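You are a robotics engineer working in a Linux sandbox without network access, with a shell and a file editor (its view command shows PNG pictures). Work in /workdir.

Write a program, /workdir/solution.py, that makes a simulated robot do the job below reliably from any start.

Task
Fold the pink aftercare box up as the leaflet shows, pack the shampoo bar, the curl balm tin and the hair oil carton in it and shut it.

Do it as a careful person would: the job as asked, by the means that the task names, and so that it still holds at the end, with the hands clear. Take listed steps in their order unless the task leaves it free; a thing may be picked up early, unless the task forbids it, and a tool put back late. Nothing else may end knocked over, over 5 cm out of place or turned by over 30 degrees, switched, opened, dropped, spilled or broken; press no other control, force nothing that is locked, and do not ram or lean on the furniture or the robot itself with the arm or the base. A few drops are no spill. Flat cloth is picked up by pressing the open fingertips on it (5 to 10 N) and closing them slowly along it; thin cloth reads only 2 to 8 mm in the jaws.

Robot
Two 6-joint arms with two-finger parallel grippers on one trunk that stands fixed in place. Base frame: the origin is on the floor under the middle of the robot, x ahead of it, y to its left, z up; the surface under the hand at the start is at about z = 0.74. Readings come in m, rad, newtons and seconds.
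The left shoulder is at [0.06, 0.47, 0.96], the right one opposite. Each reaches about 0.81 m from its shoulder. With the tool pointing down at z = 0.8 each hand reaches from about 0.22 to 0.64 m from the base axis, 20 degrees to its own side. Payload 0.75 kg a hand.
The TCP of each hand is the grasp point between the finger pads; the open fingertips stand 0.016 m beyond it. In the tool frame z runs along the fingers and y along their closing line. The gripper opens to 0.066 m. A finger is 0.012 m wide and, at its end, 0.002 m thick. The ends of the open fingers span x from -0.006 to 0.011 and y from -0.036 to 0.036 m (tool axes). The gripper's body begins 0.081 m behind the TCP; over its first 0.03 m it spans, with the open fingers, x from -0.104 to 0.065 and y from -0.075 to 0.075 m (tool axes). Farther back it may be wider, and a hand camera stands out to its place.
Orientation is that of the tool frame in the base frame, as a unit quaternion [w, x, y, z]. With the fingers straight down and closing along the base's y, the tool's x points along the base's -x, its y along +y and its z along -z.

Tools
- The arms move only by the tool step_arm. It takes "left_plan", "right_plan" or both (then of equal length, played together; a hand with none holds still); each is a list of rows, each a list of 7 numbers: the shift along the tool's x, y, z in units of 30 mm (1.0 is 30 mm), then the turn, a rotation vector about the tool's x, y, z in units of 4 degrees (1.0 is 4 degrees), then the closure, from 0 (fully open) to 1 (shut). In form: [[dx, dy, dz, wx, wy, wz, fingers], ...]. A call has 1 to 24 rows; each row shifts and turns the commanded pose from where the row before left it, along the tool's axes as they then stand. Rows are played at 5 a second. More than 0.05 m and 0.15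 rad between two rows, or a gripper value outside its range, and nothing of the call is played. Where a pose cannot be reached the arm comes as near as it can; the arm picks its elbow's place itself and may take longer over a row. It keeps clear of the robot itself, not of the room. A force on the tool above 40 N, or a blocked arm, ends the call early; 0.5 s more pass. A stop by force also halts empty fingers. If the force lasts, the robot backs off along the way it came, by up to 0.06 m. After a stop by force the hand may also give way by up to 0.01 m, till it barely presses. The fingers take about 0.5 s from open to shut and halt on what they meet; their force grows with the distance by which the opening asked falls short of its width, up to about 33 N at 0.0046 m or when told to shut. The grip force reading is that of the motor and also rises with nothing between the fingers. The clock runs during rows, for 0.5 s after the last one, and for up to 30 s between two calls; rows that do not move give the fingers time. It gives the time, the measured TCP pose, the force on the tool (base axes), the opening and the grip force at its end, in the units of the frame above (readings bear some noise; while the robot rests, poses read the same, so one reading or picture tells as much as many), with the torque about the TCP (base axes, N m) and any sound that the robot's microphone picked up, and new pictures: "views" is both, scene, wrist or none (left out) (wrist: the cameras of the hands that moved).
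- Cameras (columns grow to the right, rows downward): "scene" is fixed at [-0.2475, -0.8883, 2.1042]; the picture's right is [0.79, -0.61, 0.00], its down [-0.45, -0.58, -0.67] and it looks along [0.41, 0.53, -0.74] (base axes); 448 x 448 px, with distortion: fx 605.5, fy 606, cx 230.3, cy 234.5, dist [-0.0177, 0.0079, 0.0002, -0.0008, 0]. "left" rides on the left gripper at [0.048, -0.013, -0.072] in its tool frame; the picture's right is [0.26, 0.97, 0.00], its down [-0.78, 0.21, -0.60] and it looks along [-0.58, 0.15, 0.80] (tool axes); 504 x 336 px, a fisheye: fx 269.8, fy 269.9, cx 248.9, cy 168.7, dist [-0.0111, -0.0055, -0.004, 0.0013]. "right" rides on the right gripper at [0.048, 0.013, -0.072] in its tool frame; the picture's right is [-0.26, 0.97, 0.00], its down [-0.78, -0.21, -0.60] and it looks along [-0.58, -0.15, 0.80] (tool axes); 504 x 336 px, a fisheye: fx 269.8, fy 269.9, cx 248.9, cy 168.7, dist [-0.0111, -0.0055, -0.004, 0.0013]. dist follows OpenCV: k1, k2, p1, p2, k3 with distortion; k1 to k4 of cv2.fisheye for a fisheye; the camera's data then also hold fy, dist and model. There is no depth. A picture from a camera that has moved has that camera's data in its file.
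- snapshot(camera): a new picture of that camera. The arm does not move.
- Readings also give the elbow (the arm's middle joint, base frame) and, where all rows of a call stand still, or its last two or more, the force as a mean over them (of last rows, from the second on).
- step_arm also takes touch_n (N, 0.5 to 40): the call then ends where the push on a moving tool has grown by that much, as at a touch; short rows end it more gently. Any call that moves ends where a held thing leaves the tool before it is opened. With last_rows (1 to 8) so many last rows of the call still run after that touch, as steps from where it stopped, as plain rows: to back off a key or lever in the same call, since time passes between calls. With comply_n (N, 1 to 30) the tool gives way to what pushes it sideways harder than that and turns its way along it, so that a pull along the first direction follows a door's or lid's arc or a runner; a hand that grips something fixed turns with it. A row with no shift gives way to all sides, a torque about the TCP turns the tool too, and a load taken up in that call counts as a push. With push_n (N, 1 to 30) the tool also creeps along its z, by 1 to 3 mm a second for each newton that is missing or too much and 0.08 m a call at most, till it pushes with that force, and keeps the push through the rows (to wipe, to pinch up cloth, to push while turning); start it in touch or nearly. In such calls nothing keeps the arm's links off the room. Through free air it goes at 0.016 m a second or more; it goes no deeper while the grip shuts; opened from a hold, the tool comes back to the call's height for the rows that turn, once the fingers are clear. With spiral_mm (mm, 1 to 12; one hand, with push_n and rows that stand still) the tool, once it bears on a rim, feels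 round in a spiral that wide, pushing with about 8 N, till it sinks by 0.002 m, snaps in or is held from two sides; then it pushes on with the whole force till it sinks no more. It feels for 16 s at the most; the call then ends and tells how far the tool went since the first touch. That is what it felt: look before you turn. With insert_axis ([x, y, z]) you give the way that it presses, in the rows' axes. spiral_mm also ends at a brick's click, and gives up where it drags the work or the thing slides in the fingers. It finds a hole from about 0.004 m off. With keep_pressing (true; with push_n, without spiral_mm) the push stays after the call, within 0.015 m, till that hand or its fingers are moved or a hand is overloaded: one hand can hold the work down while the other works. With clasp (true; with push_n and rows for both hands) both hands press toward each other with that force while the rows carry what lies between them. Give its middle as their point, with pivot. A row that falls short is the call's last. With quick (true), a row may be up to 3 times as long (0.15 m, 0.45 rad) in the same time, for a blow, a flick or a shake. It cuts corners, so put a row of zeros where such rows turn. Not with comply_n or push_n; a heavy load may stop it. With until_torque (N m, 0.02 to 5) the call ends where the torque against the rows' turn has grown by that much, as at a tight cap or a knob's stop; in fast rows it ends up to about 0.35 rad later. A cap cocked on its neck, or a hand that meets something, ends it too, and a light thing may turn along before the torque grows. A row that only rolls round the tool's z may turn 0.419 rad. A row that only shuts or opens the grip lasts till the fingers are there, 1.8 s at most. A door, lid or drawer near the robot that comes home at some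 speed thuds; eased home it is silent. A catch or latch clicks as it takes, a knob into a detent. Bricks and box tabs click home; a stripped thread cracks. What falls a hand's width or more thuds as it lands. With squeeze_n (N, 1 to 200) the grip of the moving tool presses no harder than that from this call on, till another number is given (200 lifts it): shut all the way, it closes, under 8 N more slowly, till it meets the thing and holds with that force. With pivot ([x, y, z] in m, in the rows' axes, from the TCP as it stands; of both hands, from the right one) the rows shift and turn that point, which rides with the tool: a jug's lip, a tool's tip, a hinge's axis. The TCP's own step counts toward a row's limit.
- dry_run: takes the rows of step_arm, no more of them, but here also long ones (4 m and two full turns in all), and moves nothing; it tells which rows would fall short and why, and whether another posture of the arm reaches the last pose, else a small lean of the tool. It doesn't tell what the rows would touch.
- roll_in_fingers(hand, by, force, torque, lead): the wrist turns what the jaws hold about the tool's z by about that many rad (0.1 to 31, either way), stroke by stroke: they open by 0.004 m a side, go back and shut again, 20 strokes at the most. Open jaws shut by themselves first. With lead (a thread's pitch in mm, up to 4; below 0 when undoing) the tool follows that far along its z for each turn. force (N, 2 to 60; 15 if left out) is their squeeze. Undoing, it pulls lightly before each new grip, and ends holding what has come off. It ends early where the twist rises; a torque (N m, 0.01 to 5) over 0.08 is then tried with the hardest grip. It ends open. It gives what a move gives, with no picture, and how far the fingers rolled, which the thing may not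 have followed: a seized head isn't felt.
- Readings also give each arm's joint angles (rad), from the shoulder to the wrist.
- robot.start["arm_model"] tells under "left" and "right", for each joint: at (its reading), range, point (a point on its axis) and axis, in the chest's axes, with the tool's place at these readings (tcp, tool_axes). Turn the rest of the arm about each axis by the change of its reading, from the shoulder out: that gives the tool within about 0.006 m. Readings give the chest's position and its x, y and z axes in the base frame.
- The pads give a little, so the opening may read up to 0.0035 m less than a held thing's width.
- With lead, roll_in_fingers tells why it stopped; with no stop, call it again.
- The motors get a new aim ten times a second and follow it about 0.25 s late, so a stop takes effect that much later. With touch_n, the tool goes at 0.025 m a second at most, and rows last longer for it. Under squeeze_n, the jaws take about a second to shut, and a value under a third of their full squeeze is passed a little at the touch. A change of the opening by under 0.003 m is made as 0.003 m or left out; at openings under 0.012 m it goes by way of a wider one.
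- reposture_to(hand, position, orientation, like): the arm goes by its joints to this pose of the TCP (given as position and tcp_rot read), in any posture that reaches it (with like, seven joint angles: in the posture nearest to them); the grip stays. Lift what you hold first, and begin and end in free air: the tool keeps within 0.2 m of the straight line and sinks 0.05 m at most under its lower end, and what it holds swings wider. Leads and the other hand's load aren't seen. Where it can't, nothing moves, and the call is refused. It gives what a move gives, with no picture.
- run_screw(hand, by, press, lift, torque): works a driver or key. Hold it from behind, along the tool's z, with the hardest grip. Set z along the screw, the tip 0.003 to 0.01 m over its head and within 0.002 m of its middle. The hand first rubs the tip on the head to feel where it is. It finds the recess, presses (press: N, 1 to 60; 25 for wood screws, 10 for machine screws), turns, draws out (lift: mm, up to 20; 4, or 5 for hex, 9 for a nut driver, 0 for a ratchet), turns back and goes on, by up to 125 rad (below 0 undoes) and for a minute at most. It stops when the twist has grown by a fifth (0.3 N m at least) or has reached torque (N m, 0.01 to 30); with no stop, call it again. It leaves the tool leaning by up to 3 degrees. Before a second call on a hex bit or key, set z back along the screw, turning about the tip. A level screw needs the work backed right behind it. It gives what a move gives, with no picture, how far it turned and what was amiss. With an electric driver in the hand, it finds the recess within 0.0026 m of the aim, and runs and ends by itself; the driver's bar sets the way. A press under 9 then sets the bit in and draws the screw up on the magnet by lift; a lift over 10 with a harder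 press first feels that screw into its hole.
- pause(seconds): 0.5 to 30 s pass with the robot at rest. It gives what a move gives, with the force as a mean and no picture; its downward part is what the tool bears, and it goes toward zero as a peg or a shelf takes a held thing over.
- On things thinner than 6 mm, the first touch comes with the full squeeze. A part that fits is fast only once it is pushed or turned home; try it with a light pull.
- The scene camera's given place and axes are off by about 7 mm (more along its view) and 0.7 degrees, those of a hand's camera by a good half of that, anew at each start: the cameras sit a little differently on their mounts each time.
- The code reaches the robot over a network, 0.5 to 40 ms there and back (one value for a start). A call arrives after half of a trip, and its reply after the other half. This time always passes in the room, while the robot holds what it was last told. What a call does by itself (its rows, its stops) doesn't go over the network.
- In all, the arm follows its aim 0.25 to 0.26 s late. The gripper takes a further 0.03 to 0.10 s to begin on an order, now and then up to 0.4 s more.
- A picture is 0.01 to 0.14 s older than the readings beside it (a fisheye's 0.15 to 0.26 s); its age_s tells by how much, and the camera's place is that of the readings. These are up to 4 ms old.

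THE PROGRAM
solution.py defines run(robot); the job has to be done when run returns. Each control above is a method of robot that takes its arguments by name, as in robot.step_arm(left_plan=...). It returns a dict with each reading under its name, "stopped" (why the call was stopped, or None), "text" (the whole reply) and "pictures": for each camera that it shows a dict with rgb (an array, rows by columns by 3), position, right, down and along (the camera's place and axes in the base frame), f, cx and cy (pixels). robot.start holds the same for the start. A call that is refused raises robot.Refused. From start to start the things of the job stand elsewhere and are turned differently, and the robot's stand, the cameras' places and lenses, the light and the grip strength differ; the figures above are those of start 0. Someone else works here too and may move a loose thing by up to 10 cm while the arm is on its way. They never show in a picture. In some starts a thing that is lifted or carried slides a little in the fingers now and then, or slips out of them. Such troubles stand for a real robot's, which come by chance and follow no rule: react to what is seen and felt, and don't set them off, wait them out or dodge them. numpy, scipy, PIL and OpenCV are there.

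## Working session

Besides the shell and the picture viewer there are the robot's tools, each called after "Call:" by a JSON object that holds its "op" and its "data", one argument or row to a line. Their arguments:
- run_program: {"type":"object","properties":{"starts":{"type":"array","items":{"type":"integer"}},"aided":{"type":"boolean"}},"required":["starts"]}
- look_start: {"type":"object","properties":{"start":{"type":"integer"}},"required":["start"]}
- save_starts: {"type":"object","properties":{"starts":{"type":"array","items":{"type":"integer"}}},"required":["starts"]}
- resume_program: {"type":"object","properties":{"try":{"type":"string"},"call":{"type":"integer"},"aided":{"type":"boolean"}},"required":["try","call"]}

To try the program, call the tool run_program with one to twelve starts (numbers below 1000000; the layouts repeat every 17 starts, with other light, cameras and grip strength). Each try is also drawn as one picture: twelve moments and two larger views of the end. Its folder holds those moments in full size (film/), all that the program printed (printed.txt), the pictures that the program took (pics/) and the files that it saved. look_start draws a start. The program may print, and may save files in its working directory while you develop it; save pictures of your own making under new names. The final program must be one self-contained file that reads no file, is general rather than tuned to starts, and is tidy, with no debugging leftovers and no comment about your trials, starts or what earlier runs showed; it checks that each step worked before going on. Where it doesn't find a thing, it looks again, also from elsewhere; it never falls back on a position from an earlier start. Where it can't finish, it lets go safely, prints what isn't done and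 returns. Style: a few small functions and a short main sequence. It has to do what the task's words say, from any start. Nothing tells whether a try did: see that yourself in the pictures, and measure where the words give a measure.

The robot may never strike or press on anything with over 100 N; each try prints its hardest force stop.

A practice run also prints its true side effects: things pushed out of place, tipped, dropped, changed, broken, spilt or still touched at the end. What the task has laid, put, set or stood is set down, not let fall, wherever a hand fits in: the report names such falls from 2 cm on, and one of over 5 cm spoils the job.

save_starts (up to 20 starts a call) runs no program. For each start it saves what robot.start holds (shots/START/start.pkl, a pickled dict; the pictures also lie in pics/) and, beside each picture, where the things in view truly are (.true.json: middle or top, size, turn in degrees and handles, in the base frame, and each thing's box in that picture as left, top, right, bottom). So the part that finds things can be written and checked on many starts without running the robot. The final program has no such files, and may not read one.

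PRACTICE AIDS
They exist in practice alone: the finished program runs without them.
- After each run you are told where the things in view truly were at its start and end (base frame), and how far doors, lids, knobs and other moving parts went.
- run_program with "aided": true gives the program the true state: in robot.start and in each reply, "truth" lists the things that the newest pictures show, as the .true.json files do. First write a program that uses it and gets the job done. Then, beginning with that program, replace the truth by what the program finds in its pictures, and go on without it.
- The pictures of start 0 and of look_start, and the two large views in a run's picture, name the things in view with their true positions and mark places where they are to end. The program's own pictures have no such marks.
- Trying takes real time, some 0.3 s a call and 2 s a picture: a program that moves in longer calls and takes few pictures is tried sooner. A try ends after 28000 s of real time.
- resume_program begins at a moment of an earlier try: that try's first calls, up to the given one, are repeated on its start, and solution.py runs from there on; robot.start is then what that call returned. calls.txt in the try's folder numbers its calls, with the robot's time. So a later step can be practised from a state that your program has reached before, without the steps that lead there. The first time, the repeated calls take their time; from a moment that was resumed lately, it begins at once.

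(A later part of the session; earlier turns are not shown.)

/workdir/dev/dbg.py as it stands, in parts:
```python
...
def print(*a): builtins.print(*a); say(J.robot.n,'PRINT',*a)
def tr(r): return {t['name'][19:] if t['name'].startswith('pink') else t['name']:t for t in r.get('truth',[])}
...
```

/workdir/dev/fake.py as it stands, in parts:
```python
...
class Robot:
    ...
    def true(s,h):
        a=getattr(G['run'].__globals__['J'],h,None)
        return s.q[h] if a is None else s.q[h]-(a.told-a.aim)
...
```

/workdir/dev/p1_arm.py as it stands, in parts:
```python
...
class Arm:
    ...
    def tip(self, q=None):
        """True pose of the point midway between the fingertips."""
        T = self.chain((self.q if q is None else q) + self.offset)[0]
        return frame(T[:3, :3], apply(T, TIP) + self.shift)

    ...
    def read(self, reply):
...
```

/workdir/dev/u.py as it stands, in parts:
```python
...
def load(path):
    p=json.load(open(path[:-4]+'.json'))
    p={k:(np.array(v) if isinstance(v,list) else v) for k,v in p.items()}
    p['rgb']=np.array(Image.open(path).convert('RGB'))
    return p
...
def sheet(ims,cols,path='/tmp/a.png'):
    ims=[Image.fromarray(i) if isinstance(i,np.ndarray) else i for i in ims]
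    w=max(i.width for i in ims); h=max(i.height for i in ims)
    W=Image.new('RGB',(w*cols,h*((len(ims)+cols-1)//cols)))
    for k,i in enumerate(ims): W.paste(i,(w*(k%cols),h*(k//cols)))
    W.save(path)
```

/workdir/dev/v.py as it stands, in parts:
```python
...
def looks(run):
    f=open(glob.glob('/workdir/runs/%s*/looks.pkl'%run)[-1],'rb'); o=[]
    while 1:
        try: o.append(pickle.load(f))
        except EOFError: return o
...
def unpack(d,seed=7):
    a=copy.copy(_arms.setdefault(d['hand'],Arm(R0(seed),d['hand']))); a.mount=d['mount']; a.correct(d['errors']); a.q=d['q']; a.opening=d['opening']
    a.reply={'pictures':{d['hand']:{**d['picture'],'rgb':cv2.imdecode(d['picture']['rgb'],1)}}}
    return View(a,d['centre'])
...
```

```bash
cd /workdir && cat > /tmp/g.py <<'E'
exec(open('/workdir/dev/v.py').read())
ims=[]
for run,n in (('072_start26',700),('072_start26',702),('072_start23',715),('072_start23',726)):
    L=[l for l in looks(run) if l['n']==n and l['kind']=='good'][0]
    v=unpack(L['views'][0]); im=cv2.resize(v.rgb.astype(np.uint8),None,fx=1.5,fy=1.5,interpolation=cv2.INTER_CUBIC)[::-1,::-1].copy(); ims.append(im)
    T=v.arm.tip(); print(n,T[:3,3],T[:3,2],T[:3,1], L['truth'][L['name']])
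sheet(ims,2)
E
python3 /tmp/g.py
```

```text
700 [ 0.43  -0.182  0.991] [ 0.003  0.002 -1.   ] [-0.615  0.788 -0.   ] {'name': 'hair oil carton', 'centre': [0.592, -0.066, 0.754], 'size': [0.088, 0.028, 0.02], 'yaw': -77.0, 'tilt': 0, 'foot_top_z': [0.744, 0.764]}
702 [ 0.583 -0.09   0.817] [ 0.11   0.626 -0.772] [0.935 0.199 0.295] {'name': 'hair oil carton', 'centre': [0.592, -0.066, 0.754], 'size': [0.088, 0.028, 0.02], 'yaw': -77.0, 'tilt': 0, 'foot_top_z': [0.744, 0.764]}
715 [ 0.453 -0.219  0.822] [-0.004  0.423 -0.906] [ 1.     0.003 -0.003] {'name': 'curl balm tin', 'centre': [0.456, -0.21, 0.754], 'size': [0.05, 0.05, 0.02], 'yaw': 63.0, 'tilt': 0, 'foot_top_z': [0.744, 0.764]}
726 [ 0.407 -0.24   0.907] [ 0.003  0.004 -1.   ] [-0.555  0.832  0.001] {'name': 'curl balm tin', 'centre': [0.48, -0.227, 0.754], 'size': [0.05, 0.05, 0.02], 'yaw': 63.0, 'tilt': 0, 'foot_top_z': [0.744, 0.764]}
```

View /tmp/a.png

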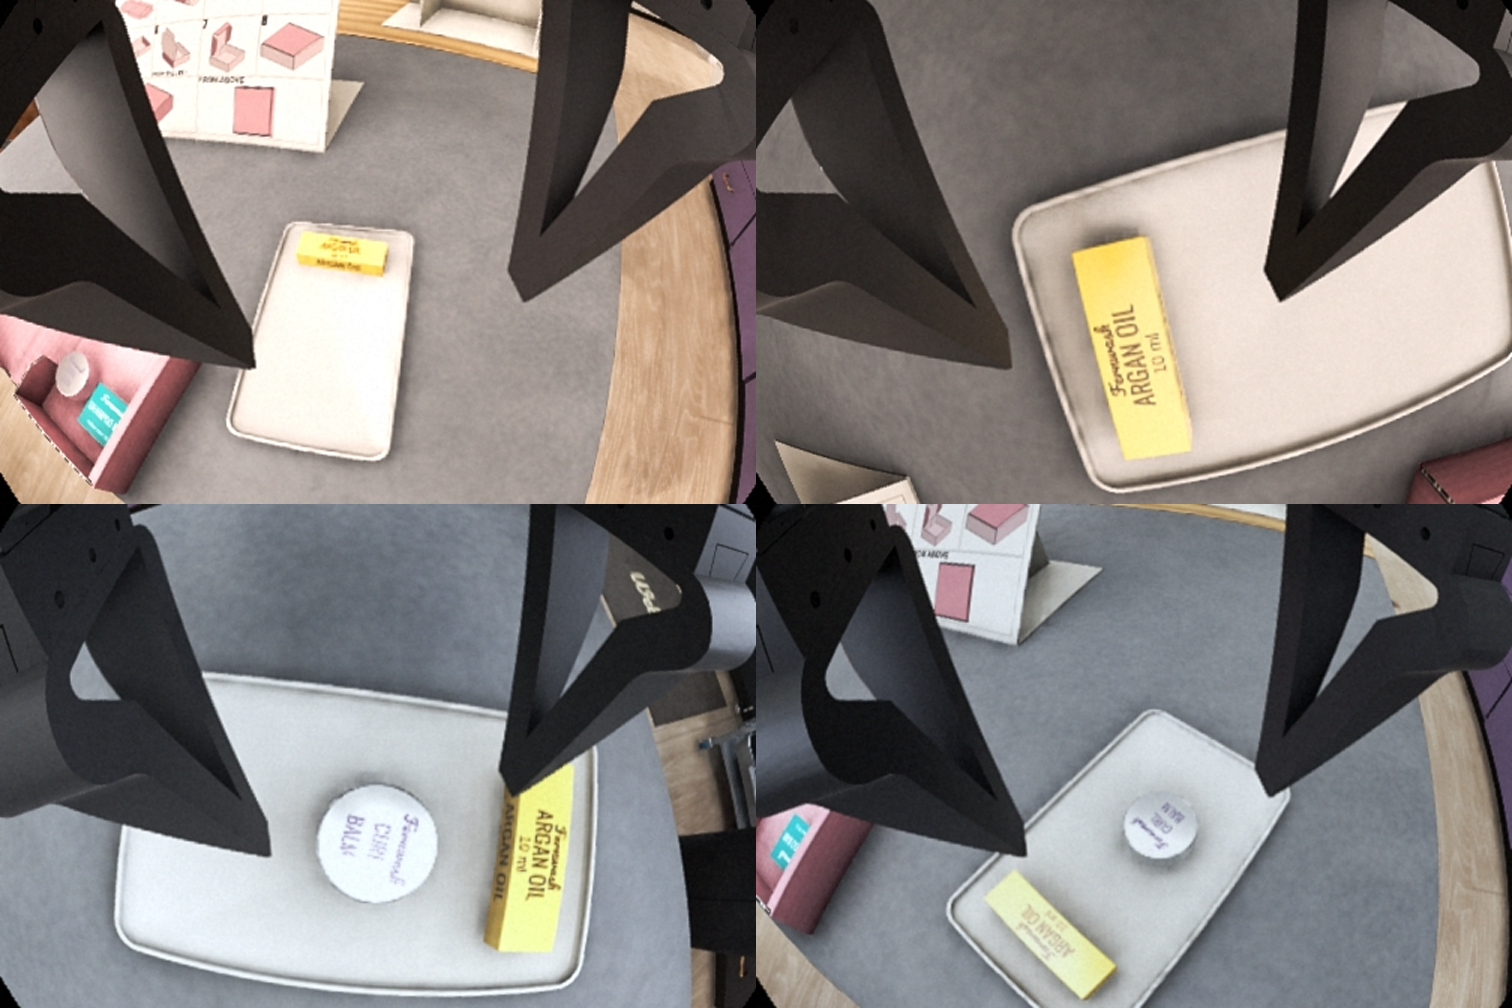

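```bash
cd /workdir && for r in 072_start26 072_start23 072_start31 066_start1 066_start8; do echo == $r; sed -n '/STAGE fold_front/,/ r raise/p' runs/$r/log.txt | cut -c1-130 | grep -v 'glance\|l off\|jaws\|STAGE' | sed 's/([0-9].*t[0-9]*)//; s/stopped in.*left the tool.*/left/'; grep -m1 -A7 ' r raise' runs/$r/log.txt | tail -2 | cut -c1-130; done; python3 - <<'E'
import json,glob
for s in range(17):
    T={t['name']:t for t in json.load(open(glob.glob(f'/workdir/shots/{s}/pics/*scene*.true.json')[0]))} if glob.glob(f'/workdir/shots/{s}/pics/*scene*.true.json') else None
    if T is None: print(glob.glob(f'/workdir/shots/{s}/*')); break
    b=[t for n,t in T.items() if n.startswith('pink')][0]; tr=[t for n,t in T.items() if 'tray' in n][0]
    print(s,b['centre'][:2],b['yaw'],tr['centre'][:2],tr['yaw'],tr['size'])
E
```

```text
== 072_start26
   392 l caught 0,-150,1 e0,3,-1 w 60.5 g 12.8 F-1,3,25  lsi:88 lbe:91
   393 l rock 24 0,-146,14 e0,2,-1 w 52.8 g 0.1 F0,1,22 
   394 l rock 2 0,-148,4 e-0,-1,-0 w 49.6 g 0.1 F-1,1,20 
   398 l caught -1,-150,3 e-1,-2,0 w 52.2 g 0.1 F1,-0,21 
   399 l rock 16 -1,-149,9 e-1,-4,-1 w 47.7 g 0.0 F6,-8,16 
   400 l rock 32 -1,-144,15 e-1,-4,-1 w 42.6 g 0.1 F6,-7,18  rfe:94
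   401 l rock 44 -2,-136,19 e-2,-1,1 w 36.5 g 0.1 F-4,3,34  rsi:92 rfe:109 lfe:94
413 LOOK t703 q0.91 (387 212 -1) err -1 -1 0.4 wt:0 iw:4[0] peak 34
   420 l caught 0,-149,1 e0,4,-1 w 58.2 g 15.9 F-0,2,30 
   421 l rock 24 1,-147,14 e1,-0,-1 w 55.0 g 9.1 F3,-2,31  wt:14 iw:16
   422 l rock 2 -1,-150,4 e-1,-2,-0 w 53.4 g 11.7 F0,-2,23  wt:2 iw:4
   426 l caught -1,-148,1 e-1,2,-1 w 54.1 g 8.1 F-2,2,23 
   427 l rock 16 -1,-146,10 e-1,-0,-0 w 53.1 g 9.3 F-0,1,25  wt:12 iw:13
   428 l rock 32 -1,-144,17 e-1,-2,-0 w 49.0 g 6.7 F1,-1,21  rfe:92 wt:19 iw:23
429 STOP left
   430 l rock 44 -3,-144,25 e-3,-7,5 w 41.0 g 0.0 F-2,-2,18  rsi:88 rfe:97 lfe:86 wt:5 iw:10
442 LOOK t753 q0.93 (387 216 -1) err -0 0 0.0 wt:10[5] iw:0[10] peak 31
  448 l holds 0,46,4 e0,0,-0 w 0.0 g 22.7 F-3,1,16 
   454 r raise -25,-150,20 e0,1,1 w 49.9 g 0.4 F-4,-6,1 
   460 r raise -20,-37,94 e5,-2,5 w 49.9 g 0.1 F-7,-12,3 (385 218 0 y-1 t0) rfe:91 fw:90
   461 r raise -20,-30,89 e5,-0,9 w 49.9 g 0.0 F-7,-12,5 (385 218 0 y-1 t0) wt:25 iw:28
== 072_start23
   424 l caught -1,-151,2 e-1,2,0 w 61.2 g 15.9 F-3,4,25  lbe:93
   425 l rock 24 -1,-147,16 e-1,1,1 w 59.4 g 9.8 F0,1,28  wt:17 iw:16
   426 l rock 2 -1,-151,5 e-1,-0,1 w 57.6 g 10.4 F-1,-1,19  wt:2 iw:2
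   430 l caught -2,-149,2 e-2,3,0 w 58.0 g 7.4 F-2,1,25 
   431 l rock 16 -1,-147,11 e-1,1,0 w 56.8 g 9.4 F-1,-0,27  wt:13 iw:12
432 STOP left
   433 l rock 32 -2,-146,17 e-2,-2,-1 w 49.2 g 0.0 F3,-4,11  rfe:92 wt:7 iw:2
   434 l rock 44 -2,-140,22 e-2,-2,2 w 44.2 g 0.0 F-4,2,20  rsi:92 rfe:105 lfe:92
446 LOOK t755 q0.94 (390 177 -1) err 0 -0 0.1 wt:5 iw:0 peak 31
   455 l caught -1,-151,2 e-1,2,0 w 58.4 g 14.8 F-9,10,25 
   456 l rock 24 -1,-149,15 e-1,-3,0 w 53.8 g 5.1 F-0,-0,23  wt:24 iw:14
   457 l rock 2 -1,-152,5 e-1,-5,1 w 50.8 g 6.5 F-2,1,18  wt:8 iw:5
   461 l caught -2,-150,2 e-2,-1,0 w 52.0 g 1.3 F1,0,21 
   462 l rock 16 -1,-148,11 e-1,-3,1 w 50.4 g 9.3 F-1,0,22  wt:17 iw:12
   463 l rock 32 -1,-144,17 e-1,-4,1 w 49.8 g 7.1 F-1,1,24  rfe:93 wt:26 iw:21
464 STOP left
   465 l rock 44 -1,-144,23 e-1,-6,3 w 43.6 g 1.5 F-1,-2,13  rsi:92 lsi:81 rfe:100 lfe:86 iw:33
477 LOOK t808 q0.93 (396 182 -2) err -0 -0 0.4 wt:14[8] iw:4[13] peak 30
  482 l holds -1,46,4 e-1,0,-0 w 0.0 g 25.7 F-1,-2,17 
   488 r raise -25,-150,21 e-0,1,1 w 49.8 g 0.1 F-3,-4,3 
   494 r raise -20,-35,97 e5,1,8 w 49.6 g 0.0 F-2,-4,5 (397 184 0 y-2 t0) lfe:90 fw:89
   495 r raise -20,-28,89 e5,2,9 w 49.6 g 0.0 F-5,-10,4 (397 184 0 y-2 t0) rfe:93 lfe:94 wt:30 iw:31
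== 072_start31
   406 l caught -1,-150,3 e-1,3,1 w 59.3 g 16.1 F-3,4,21  lsi:89 lbe:91
   407 l rock 24 -1,-147,16 e-1,-1,1 w 56.5 g 6.7 F4,-6,19  wt:16 iw:15
408 STOP left
   409 l rock 2 -2,-148,5 e-2,1,1 w 51.2 g 0.0 F-4,3,12  wt:1 iw:-1
   413 l caught -2,-147,3 e-2,1,1 w 53.6 g 8.9 F0,-2,21 
   414 l rock 16 -2,-145,11 e-2,1,0 w 50.0 g 0.1 F2,-2,20 
   415 l rock 32 -2,-139,15 e-2,2,-1 w 41.5 g 0.1 F-0,0,21  rfe:94
   416 l rock 44 -1,-136,22 e-1,-1,5 w 36.0 g 0.0 F-5,1,28  rsi:90 rfe:106
428 LOOK t719 q0.95 (388 178 -1) err 0 -0 0.4 wt:0 iw:4[0] peak 33
   436 l caught 0,-149,2 e-0,4,0 w 59.0 g 12.7 F-4,7,28 
   437 l rock 24 0,-146,16 e0,0,1 w 57.2 g 10.7 F-0,2,32  wt:17 iw:16
   438 l rock 2 0,-150,5 e-0,-0,1 w 55.0 g 9.0 F-3,3,23  wt:4 iw:3
   442 l caught -1,-148,2 e-1,3,0 w 55.4 g 7.7 F0,-0,23 
   443 l rock 16 -1,-146,11 e-1,0,0 w 54.5 g 9.4 F1,1,24  wt:14 iw:12
   444 l rock 32 0,-145,18 e-0,-2,1 w 49.4 g 8.8 F2,-1,19  rfe:92 wt:25 iw:18
   445 l rock 44 -2,-144,25 e-2,-7,6 w 40.0 g 0.1 F-1,-2,24  rsi:88 rfe:97 lfe:85 fw:1 wt:8 iw:7
457 LOOK t770 q0.92 (388 182 -2) err 0 -0 -0.1 wt:10 iw:0[7] peak 32
  462 l holds -1,46,4 e-1,-0,-0 w 0.0 g 24.8 F0,-2,16 
   468 r raise -20,-154,20 e5,-3,0 w 49.8 g 0.0 F-2,-5,3 
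   474 r raise -20,-39,91 e5,-3,2 w 49.9 g 0.8 F-7,-12,5 (385 184 0 y-2 t0) rfe:91 lfe:90 fw:91 wt:26 iw:20
   475 r raise -20,-31,83 e5,-1,3 w 49.9 g 0.0 F-6,-11,5 (385 184 0 y-2 t0) rfe:93 lfe:93 wt:48
== 066_start1
   370 l caught -1,-151,3 e-1,2,1 w 60.7 g 16.4 F-3,4,24  lbe:91
   371 l rock 24 -1,-147,16 e-1,0,1 w 58.8 g 10.1 F-1,-1,23  wt:16 iw:16
   372 l rock 2 -1,-149,5 e-1,1,1 w 53.6 g 0.0 F-2,3,20  wt:1 iw:0
   376 l caught -1,-151,3 e-1,-1,1 w 57.7 g 7.4 F-2,2,19 
   377 l rock 16 -1,-149,12 e-1,-1,1 w 57.0 g 8.1 F1,-3,21  wt:10 iw:10
   378 l rock 32 -3,-148,20 e-3,-5,2 w 50.7 g 0.2 F0,-4,22  rsi:87 lfe:87 wt:2 iw:1
   379 l rock 44 -5,-152,32 e-5,-14,12 w 44.0 g 0.2 F2,-7,28  rfe:84 lfe:84
389 LOOK t688 q0.92 (388 175 -1) err -1 -3 -0.6 rfe:87 lfe:81 wt:0 iw:0 peak 33
   397 l caught 0,-150,2 e-0,3,1 w 58.5 g 16.0 F-3,5,27 
   398 l rock 24 0,-147,15 e-0,-0,1 w 57.0 g 10.9 F-1,1,30  wt:18 iw:16
   399 l rock 2 0,-150,5 e-0,-1,1 w 58.1 g 15.4 F-2,2,21  wt:5 iw:4
   403 l caught 0,-149,2 e-0,3,0 w 58.1 g 6.9 F-2,3,25 
   404 l rock 16 0,-147,12 e-0,1,1 w 57.0 g 7.7 F-1,2,27  wt:16 iw:13
   405 l rock 32 -1,-146,18 e-1,-2,0 w 51.8 g 1.9 F-1,-2,21  rsi:86 wt:27 iw:18
   406 l rock 44 -2,-143,22 e-2,-5,2 w 46.2 g 1.9 F-3,-1,21  rsi:92 lfe:78 wt:24 iw:33
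416 LOOK t740 q0.95 (396 185 -5) err -1 -3 -1.1 lfe:78 wt:11[6] iw:4[10] peak 31
  421 l holds 1,45,4 e1,-1,-0 w 0.0 g 25.1 F2,-0,16 
   427 r raise -25,-150,20 e0,1,1 w 50.0 g 0.1 F-2,-6,3 
   433 r raise -21,-34,98 e4,2,8 w 50.0 g 0.2 F-3,-8,4 (396 191 0 y-4 t0) rfe:90 lfe:91 fw:90
   434 r raise -21,-27,92 e4,3,11 w 49.6 g 0.1 F-3,-8,5 (396 191 0 y-4 t0) rfe:92 lfe:93 wt:26 iw:29
== 066_start8
   389 l caught 0,-150,1 e-0,3,-1 w 61.0 g 14.4 F3,-3,25  lsi:84 lbe:91
   390 l rock 24 -1,-147,14 e-1,0,-1 w 57.8 g 4.7 F1,-1,27  wt:16 iw:15
   391 l rock 2 -1,-151,4 e-1,-1,-0 w 57.8 g 12.3 F1,-2,19  wt:3 iw:2
   394 l caught -2,-149,1 e-2,3,-1 w 53.7 g 4.4 F-5,6,24 
   395 l rock 16 -2,-147,10 e-2,-1,-1 w 52.9 g 7.4 F2,-4,25  wt:13 iw:11
   396 l rock 32 -2,-143,17 e-2,-1,0 w 52.1 g 7.4 F1,-0,28  rfe:97 wt:23 iw:19
397 STOP left
   398 l rock 44 -3,-140,22 e-3,-2,1 w 43.5 g 0.0 F-3,-1,20  rsi:92 lsi:81 rfe:103 fw:1 wt:6 iw:8
408 LOOK t707 q0.94 (390 175 -2) err -1 0 -0.3 wt:9[6] iw:5[8] peak 30
  414 l holds 1,46,4 e1,0,-0 w 0.0 g 19.8 F-2,1,15 
   420 r raise -26,-149,19 e-1,1,-0 w 49.7 g 0.0 F-3,-5,2 
   426 r raise -22,-36,93 e3,-0,4 w 49.7 g 0.4 F-6,-10,4 (398 176 0 y-2 t0) rfe:103 lfe:99 fw:92 wt:21 iw:22
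   427 r raise -21,-29,86 e4,1,6 w 49.7 g 0.1 F-5,-10,5 (398 176 0 y-2 t0) rfe:111 lfe:106 wt:34 iw:26Traceback (most recent call last):
  File "<stdin>", line 3, in <module>
TypeError: string indices must be integers, not 'str'
```

```bash
cd /workdir && for r in 072_start26 072_start23 072_start31; do echo == $r; sed -n '/curl -25 81/,/STAGE fold_lid/p' runs/$r/log.txt | cut -c1-140 | sed 's/stopped in.*left the tool.*/left/'; done; ls shots/3 shots/3/pics; cat dev/fake.py | head -80
```

```text
== 072_start26
  495 r curl -25 81 -51,-81,70 e-1,-2,-2 w 57.3 g 0.1 F-3,-7,4 (370 90 0 y0 t0) rfe:91 fw:90 wt:18 iw:21
  496 r curl -32 72 -51,-75,64 e-1,-3,-2 w 57.6 g 0.2 F-3,-7,4 (370 90 0 y0 t0) wt:27 iw:29
  497 r curl -35 62 -51,-71,55 e-1,-2,-2 w 55.0 g 1.3 F-3,-5,5 (370 90 0 y0 t0) fw:87 wt:49
  498 r curl -35 52 -50,-71,47 e-0,-3,-2 w 52.2 g 1.1 F-2,-4,4 (370 90 0 y0 t0) rfe:89 fw:83 wt:68
  499 r curl -34 42 -51,-67,39 e-1,-2,-2 w 43.8 g 0.5 F-3,-6,5 (370 90 0 y0 t0) rsi:89 wt:83 iw:31
  500 r curl -33 31 -50,-65,31 e-0,-1,-0 w 41.0 g 0.8 F-4,-6,5 (370 90 0 y0 t0) fw:87 wt:92 iw:37
  501 r curl -31 21 -50,-64,24 e0,0,1 w 37.1 g 0.9 F-4,-6,5 (370 90 0 y0 t0) lsi:90 wt:97 iw:42
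  502 r curl -28 12 -51,-62,17 e-1,3,3 w 34.6 g 1.1 F-4,-6,4 (370 90 0 y0 t0) iw:49
  503 r curl -26 6 -51,-61,13 e-1,4,5 w 31.7 g 0.9 F-3,-8,3 (370 89 0 y0 t0) iw:53
  504 r rub (3,) -50,-70,14 e-0,3,5 w 8.3 g 32.7 F4,8,2 (371 90 0 y0 t0) fw:90 wt:71 iw:109
  509 l press 60,-70,54 e0,0,-1 w 0.0 g 25.4 F2,-2,18 (371 91 1 y0 t0)
  510 r rub (-4, 4) -50,-70,14 e0,3,4 w 8.3 g 33.3 F-3,-7,4 (371 91 0 y0 t0) wt:78 iw:102
511 KEY heard click, click
  511 l press 60,-70,53 e0,1,-2 w 0.0 g 25.7 F2,-2,27 (371 91 0 y0 t0)
  513 r off -51,-52,79 e-1,-0,-2 w 65.9 g 0.2 F1,1,-4 (369 92 1 y0 t0) iw:100
520 LOOK t877 q0.91 (371 89 0) err -1 -1 0.4 fw:90 peak 27
520 STAGE fold_lid t877 real 1078
== 072_start23
  528 r curl -25 81 -51,-80,70 e-1,-1,-2 w 58.0 g 0.7 F-2,-6,4 (372 74 0 y-1 t0) rfe:91 lfe:92 fw:90 wt:22 iw:24
  529 r curl -32 72 -51,-74,64 e-1,-2,-2 w 57.8 g 0.3 F-3,-7,4 (372 74 0 y-1 t0) wt:31 iw:32
  530 r curl -35 62 -51,-69,57 e-1,-0,-1 w 55.2 g 1.3 F-3,-3,6 (372 74 0 y-1 t0) lfe:96 wt:43 iw:37
  531 r curl -35 52 -51,-67,51 e-1,-0,1 w 52.4 g 0.9 F-3,-5,6 (372 74 0 y-1 t0) wt:51 iw:43
  532 r curl -34 42 -51,-66,40 e-1,-2,-1 w 44.2 g 0.7 F-3,-5,5 (372 74 0 y-1 t0) lsi:87 lfe:92 fw:88 wt:69 iw:48
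  533 r curl -33 31 -51,-66,30 e-1,-2,-1 w 41.4 g 0.7 F-4,-6,5 (372 74 0 y-1 t0) rsi:89 lsi:89 wt:86
  534 r curl -31 21 -51,-65,22 e-1,-1,-1 w 38.6 g 1.1 F-2,-4,4 (372 74 0 y-1 t0) lfe:90 wt:92 iw:51
  535 r curl -28 12 -51,-62,16 e-1,3,2 w 33.6 g 0.3 F-4,-5,2 (372 74 0 y-1 t0) wt:96 iw:53
  536 r curl -26 6 -51,-63,13 e-1,2,4 w 28.8 g 2.3 F-5,-9,5 (372 74 0 y-1 t0) iw:58
  537 r rub (3,) -50,-71,14 e0,2,4 w 8.4 g 26.6 F2,6,1 (373 75 0 y-1 t0) fw:90 wt:70 iw:110
  542 l press 60,-72,55 e-0,-1,-0 w 0.0 g 25.4 F2,-2,18 (373 75 1 y0 t0)
  543 r rub (-4, 4) -49,-71,13 e1,2,3 w 8.6 g 26.8 F-4,-7,4 (373 75 0 y0 t0) wt:79 iw:102
544 KEY heard click, click
  544 l press 60,-71,54 e-0,-0,-1 w 0.0 g 25.9 F6,-5,27 (373 75 0 y0 t0)
  546 r off -50,-51,78 e0,0,-3 w 65.6 g 0.1 F1,1,-4 (372 75 1 y0 t0)
553 LOOK t928 q0.95 (371 75 -0) err 1 1 0.1 fw:87 peak 28
553 STAGE fold_lid t928 real 1123
== 072_start31
  508 r curl -25 81 -51,-80,71 e-1,-2,-2 w 57.5 g 0.3 F-2,-5,3 (368 75 0 y-1 t0) fw:88 wt:35 iw:14
  509 r curl -32 72 -50,-76,64 e-0,-4,-2 w 57.6 g 0.4 F-4,-6,4 (368 75 0 y-1 t0) rfe:92 fw:90 wt:43 iw:17
  510 r curl -35 62 -50,-73,57 e-0,-4,-1 w 57.6 g 1.3 F-3,-4,4 (368 75 0 y-1 t0) wt:56 iw:21
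  511 r curl -35 52 -50,-71,48 e-0,-4,-2 w 52.1 g 0.8 F-2,-5,5 (368 75 0 y-1 t0) rsi:87 fw:88 wt:79
  512 r curl -34 42 -50,-68,39 e-0,-3,-2 w 44.3 g 0.1 F-4,-6,5 (368 75 0 y-1 t0) rsi:90 lfe:91 wt:96
  513 r curl -33 31 -50,-66,34 e-0,-2,2 w 41.4 g 0.8 F-2,-5,7 (368 75 0 y0 t0) rfe:90 wt:98 iw:30
  514 r curl -31 21 -51,-64,23 e-1,-0,1 w 38.7 g 0.8 F-3,-5,5 (368 75 0 y0 t0) iw:45
  515 r curl -28 12 -51,-64,17 e-1,1,3 w 33.7 g 0.8 F-3,-5,4 (368 75 0 y0 t0) lfe:90 iw:53
  516 r curl -26 6 -51,-62,13 e-1,4,5 w 31.0 g 0.9 F-4,-6,6 (368 75 0 y0 t0) iw:55
  517 r rub (3,) -51,-71,15 e-1,2,5 w 8.4 g 27.5 F-1,-1,-3 (369 75 1 y-1 t0) rsi:88 fw:90 wt:70 iw:110
  522 l press 59,-71,55 e-1,-0,-0 w 0.0 g 24.3 F5,-5,18 (371 75 1 y0 t0)
  523 r rub (-4, 4) -49,-72,14 e1,1,4 w 8.5 g 28.1 F-3,-6,3 (371 75 0 y0 t0) wt:78 iw:102
524 KEY heard click, click
  524 l press 59,-70,54 e-1,0,-1 w 0.0 g 24.4 F8,-8,27 (371 75 0 y0 t0)
  526 r off -50,-52,80 e-0,-0,-1 w 65.9 g 0.1 F-0,-1,-3 (368 76 1 y0 t0) iw:100
532 LOOK t889 q0.96 (371 74 0) err 1 -0 0.7 fw:89 peak 29
532 STAGE fold_lid t889 real 1070
shots/3:
pics
start.pkl

shots/3/pics:
000_left.json
000_left.png
000_left.true.json
000_right.json
000_right.png
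000_right.true.json
000_scene.json
000_scene.png
000_scene.true.json
# kinematic stand-in for the robot: checks that a program runs and stays in reach.  usage: fake.py [start] [json of folds/pose]
import sys,pickle,os,json,numpy as np,runpy,glob,copy
from scipy.spatial.transform import Rotation
sys.path.insert(0,'/workdir/dev'); import clear
os.environ['FAKE']='1'; D='/tmp/fake'+sys.argv[1]; os.makedirs(D,exist_ok=True); os.chdir(D)
G=runpy.run_path('/workdir/solution.py')
class Robot:
    class Refused(Exception): pass
    def __init__(s,seed,box=None,fold={}):
        s.start=pickle.load(open(f'/workdir/shots/{seed}/start.pkl','rb'))
        s.arms={h:G['Arm'](s,h) for h in('left','right')}; s.w={h:.066 for h in s.arms}; s.t=0; s.n=0; s.worst={}
        s.cmd={h:a.chain(a.q)[0] for h,a in s.arms.items()}; s.q={h:a.q.copy() for h,a in s.arms.items()}
        T=list({t['name']:t for f in glob.glob(f'/workdir/shots/{seed}/pics/*.true.json') for t in json.load(open(f))['things']}.values())
        s.truth=[t for t in T if isinstance(t,dict)]
        s.leaf=[clear.skin([(x,y,z) for x in(-210,210) for y,z in((-96,0),(96,0),(38,265))],8)@G['rz'](t['yaw']).T+[t['centre'][0]*1000,t['centre'][1]*1000,740] for t in s.truth if abs(t.get('size',[0])[0]-.42)<.01]; s.leaf=[clear.skin([(x,y,z) for y in(-30,450) for x,z in((560,740),(750,740),(695,1005))],8)]
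        if box:
            for t in s.truth:
                if t['name']=='pink aftercare box': t['centre'][:2]=box[:2]; t['yaw']=box[2]
        s.truth=[t for t in s.truth if t['name'][19:] not in fold]+[dict(name='pink aftercare box '+k,now=v) for k,v in fold.items()]
        s.start['truth']=s.truth
    def ik(s,h,T,q):
        a=s.arms[h]; q,m=a.solve(G['frame'](T[:3,:3],G['apply'](T,G['TIP'])),q)
        if m>.006: print('call',s.n,h,'falls short by',round(m,3))
        return q
    def held(s,h):
        for f,_ in __import__('traceback').walk_stack(None):
            if f.f_code.co_name=='put_in': return G['GOODS'][f.f_locals['name']][0][1]/1000
        return 0
    def true(s,h):
        a=getattr(G['run'].__globals__['J'],h,None)
        return s.q[h] if a is None else s.q[h]-(a.told-a.aim)
    def check(s):
        J=G['run'].__globals__['J']
        if J is None or os.environ.get('FAST'): return
        H={h:clear.hand(getattr(J,h),s.true(h),s.w[h]) for h in s.q}
        d=clear.near(H['left'],H['right']) if np.linalg.norm(H['left']['rail'][0]-H['right']['rail'][0])<450 else (999,)
        if d[0]<s.worst.get('hands',(35,))[0]: s.worst['hands']=d
        for h in s.moved:
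            body={k:v for k,v in H[h].items() if k[0]!='f'}
            if min(v[:,2].min() for v in body.values())<940:
                d=clear.near(body,clear.panels(J.box))
                if d[0]<s.worst.get(h,(12,))[0]: s.worst[h]=d
            if s.leaf and max(v[:,0].max() for v in H[h].values())>480:
                d=clear.near(H[h],{'leaf':s.leaf[0]})
                if d[0]<s.worst.get(h+' leaf',(25,))[0]: s.worst[h+' leaf']=d
            x=min(v[v[:,2]<950,0].min(initial=999) for k,v in H[h].items() if k!='fore')
            if x<s.worst.get(h+' x',(175,))[0]: s.worst[h+' x']=(x,)
    def reply(s,views=None,cams=()):
        if s.worst: print('call',s.n+1,[f.name for f in __import__('traceback').extract_stack() if 'solution' in f.filename][2:-3],{k:(round(v[0]),*v[1:]) for k,v in s.worst.items()}); s.worst={}
        s.n+=1; r=dict(heard='click' if any(f.f_code.co_name=='press_ridge' for f,_ in __import__('traceback').walk_stack(None)) else None,stopped=None,text='',time_s=s.t,truth=s.truth,pictures={})
        for h,a in s.arms.items():
            T=a.chain(s.true(h))[0]; x,y,z,w=Rotation.from_matrix(T[:3,:3]).as_quat()
            r.update({h+'_position':T[:3,3].tolist(),h+'_tcp_rot':[w,x,y,z],h+'_ft_force':(-getattr(getattr(G['run'].__globals__['J'],h,None),'push',np.zeros(3))).tolist(),h+'_mean force':[0,0,0],h+'_wrist_torque':[0,0,0],h+'_width':s.w[h],h+'_gripper_force':0,h+'_joint angles':np.insert(s.true(h),2,0).tolist()})
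        return r
    def step_arm(s,left_plan=None,right_plan=None,views=None,**o):
        bad=set(o)-{'touch_n','last_rows','comply_n','push_n','keep_pressing','squeeze_n','quick','pivot'}; assert not bad,bad
        if left_plan and right_plan: assert len(left_plan)==len(right_plan)
        for h,plan in(('left',left_plan),('right',right_plan)):
            if plan is None: continue
            assert 1<=len(plan)<=24,len(plan); json.dumps(plan)
            for row in plan:
                assert np.linalg.norm(row[:3])*.03<=.05 and np.radians(np.linalg.norm(row[3:6])*4)<=.15 and 0<=row[6]<=1,row
                s.cmd[h]=s.cmd[h]@G['frame'](G['rotv'](np.radians(np.array(row[3:6])*4)),np.array(row[:3])*.03)
                s.q[h]=s.ik(h,s.cmd[h],s.q[h]); s.w[h]=max((1-row[6])*.066,s.held(h)); s.moved=[h]
                if any(row[:6]): s.check()
        s.t+=.5+.2*len(left_plan or right_plan)
        return s.reply()
    def reposture_to(s,hand,position,orientation,like):
        w,x,y,z=orientation; s.cmd[hand]=G['frame'](Rotation.from_quat([x,y,z,w]).as_matrix(),position)
        q0=s.q[hand]; q1=s.ik(hand,s.cmd[hand],np.delete(like,2)); s.moved=[hand]
        for k in np.linspace(0,1,8): s.q[hand]=q0+k*(q1-q0); s.check()
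        s.t+=3; return s.reply()
    def snapshot(s,camera): return s.reply()
    def pause(s,seconds): s.t+=seconds; return s.reply()
if __name__=='__main__':
    r=Robot(int(sys.argv[1]) if len(sys.argv)>1 else 7,*(eval(sys.argv[2]) if len(sys.argv)>2 else ()))
    G['run'](r); print('ok',r.n,'calls',round(r.t),'s')
```

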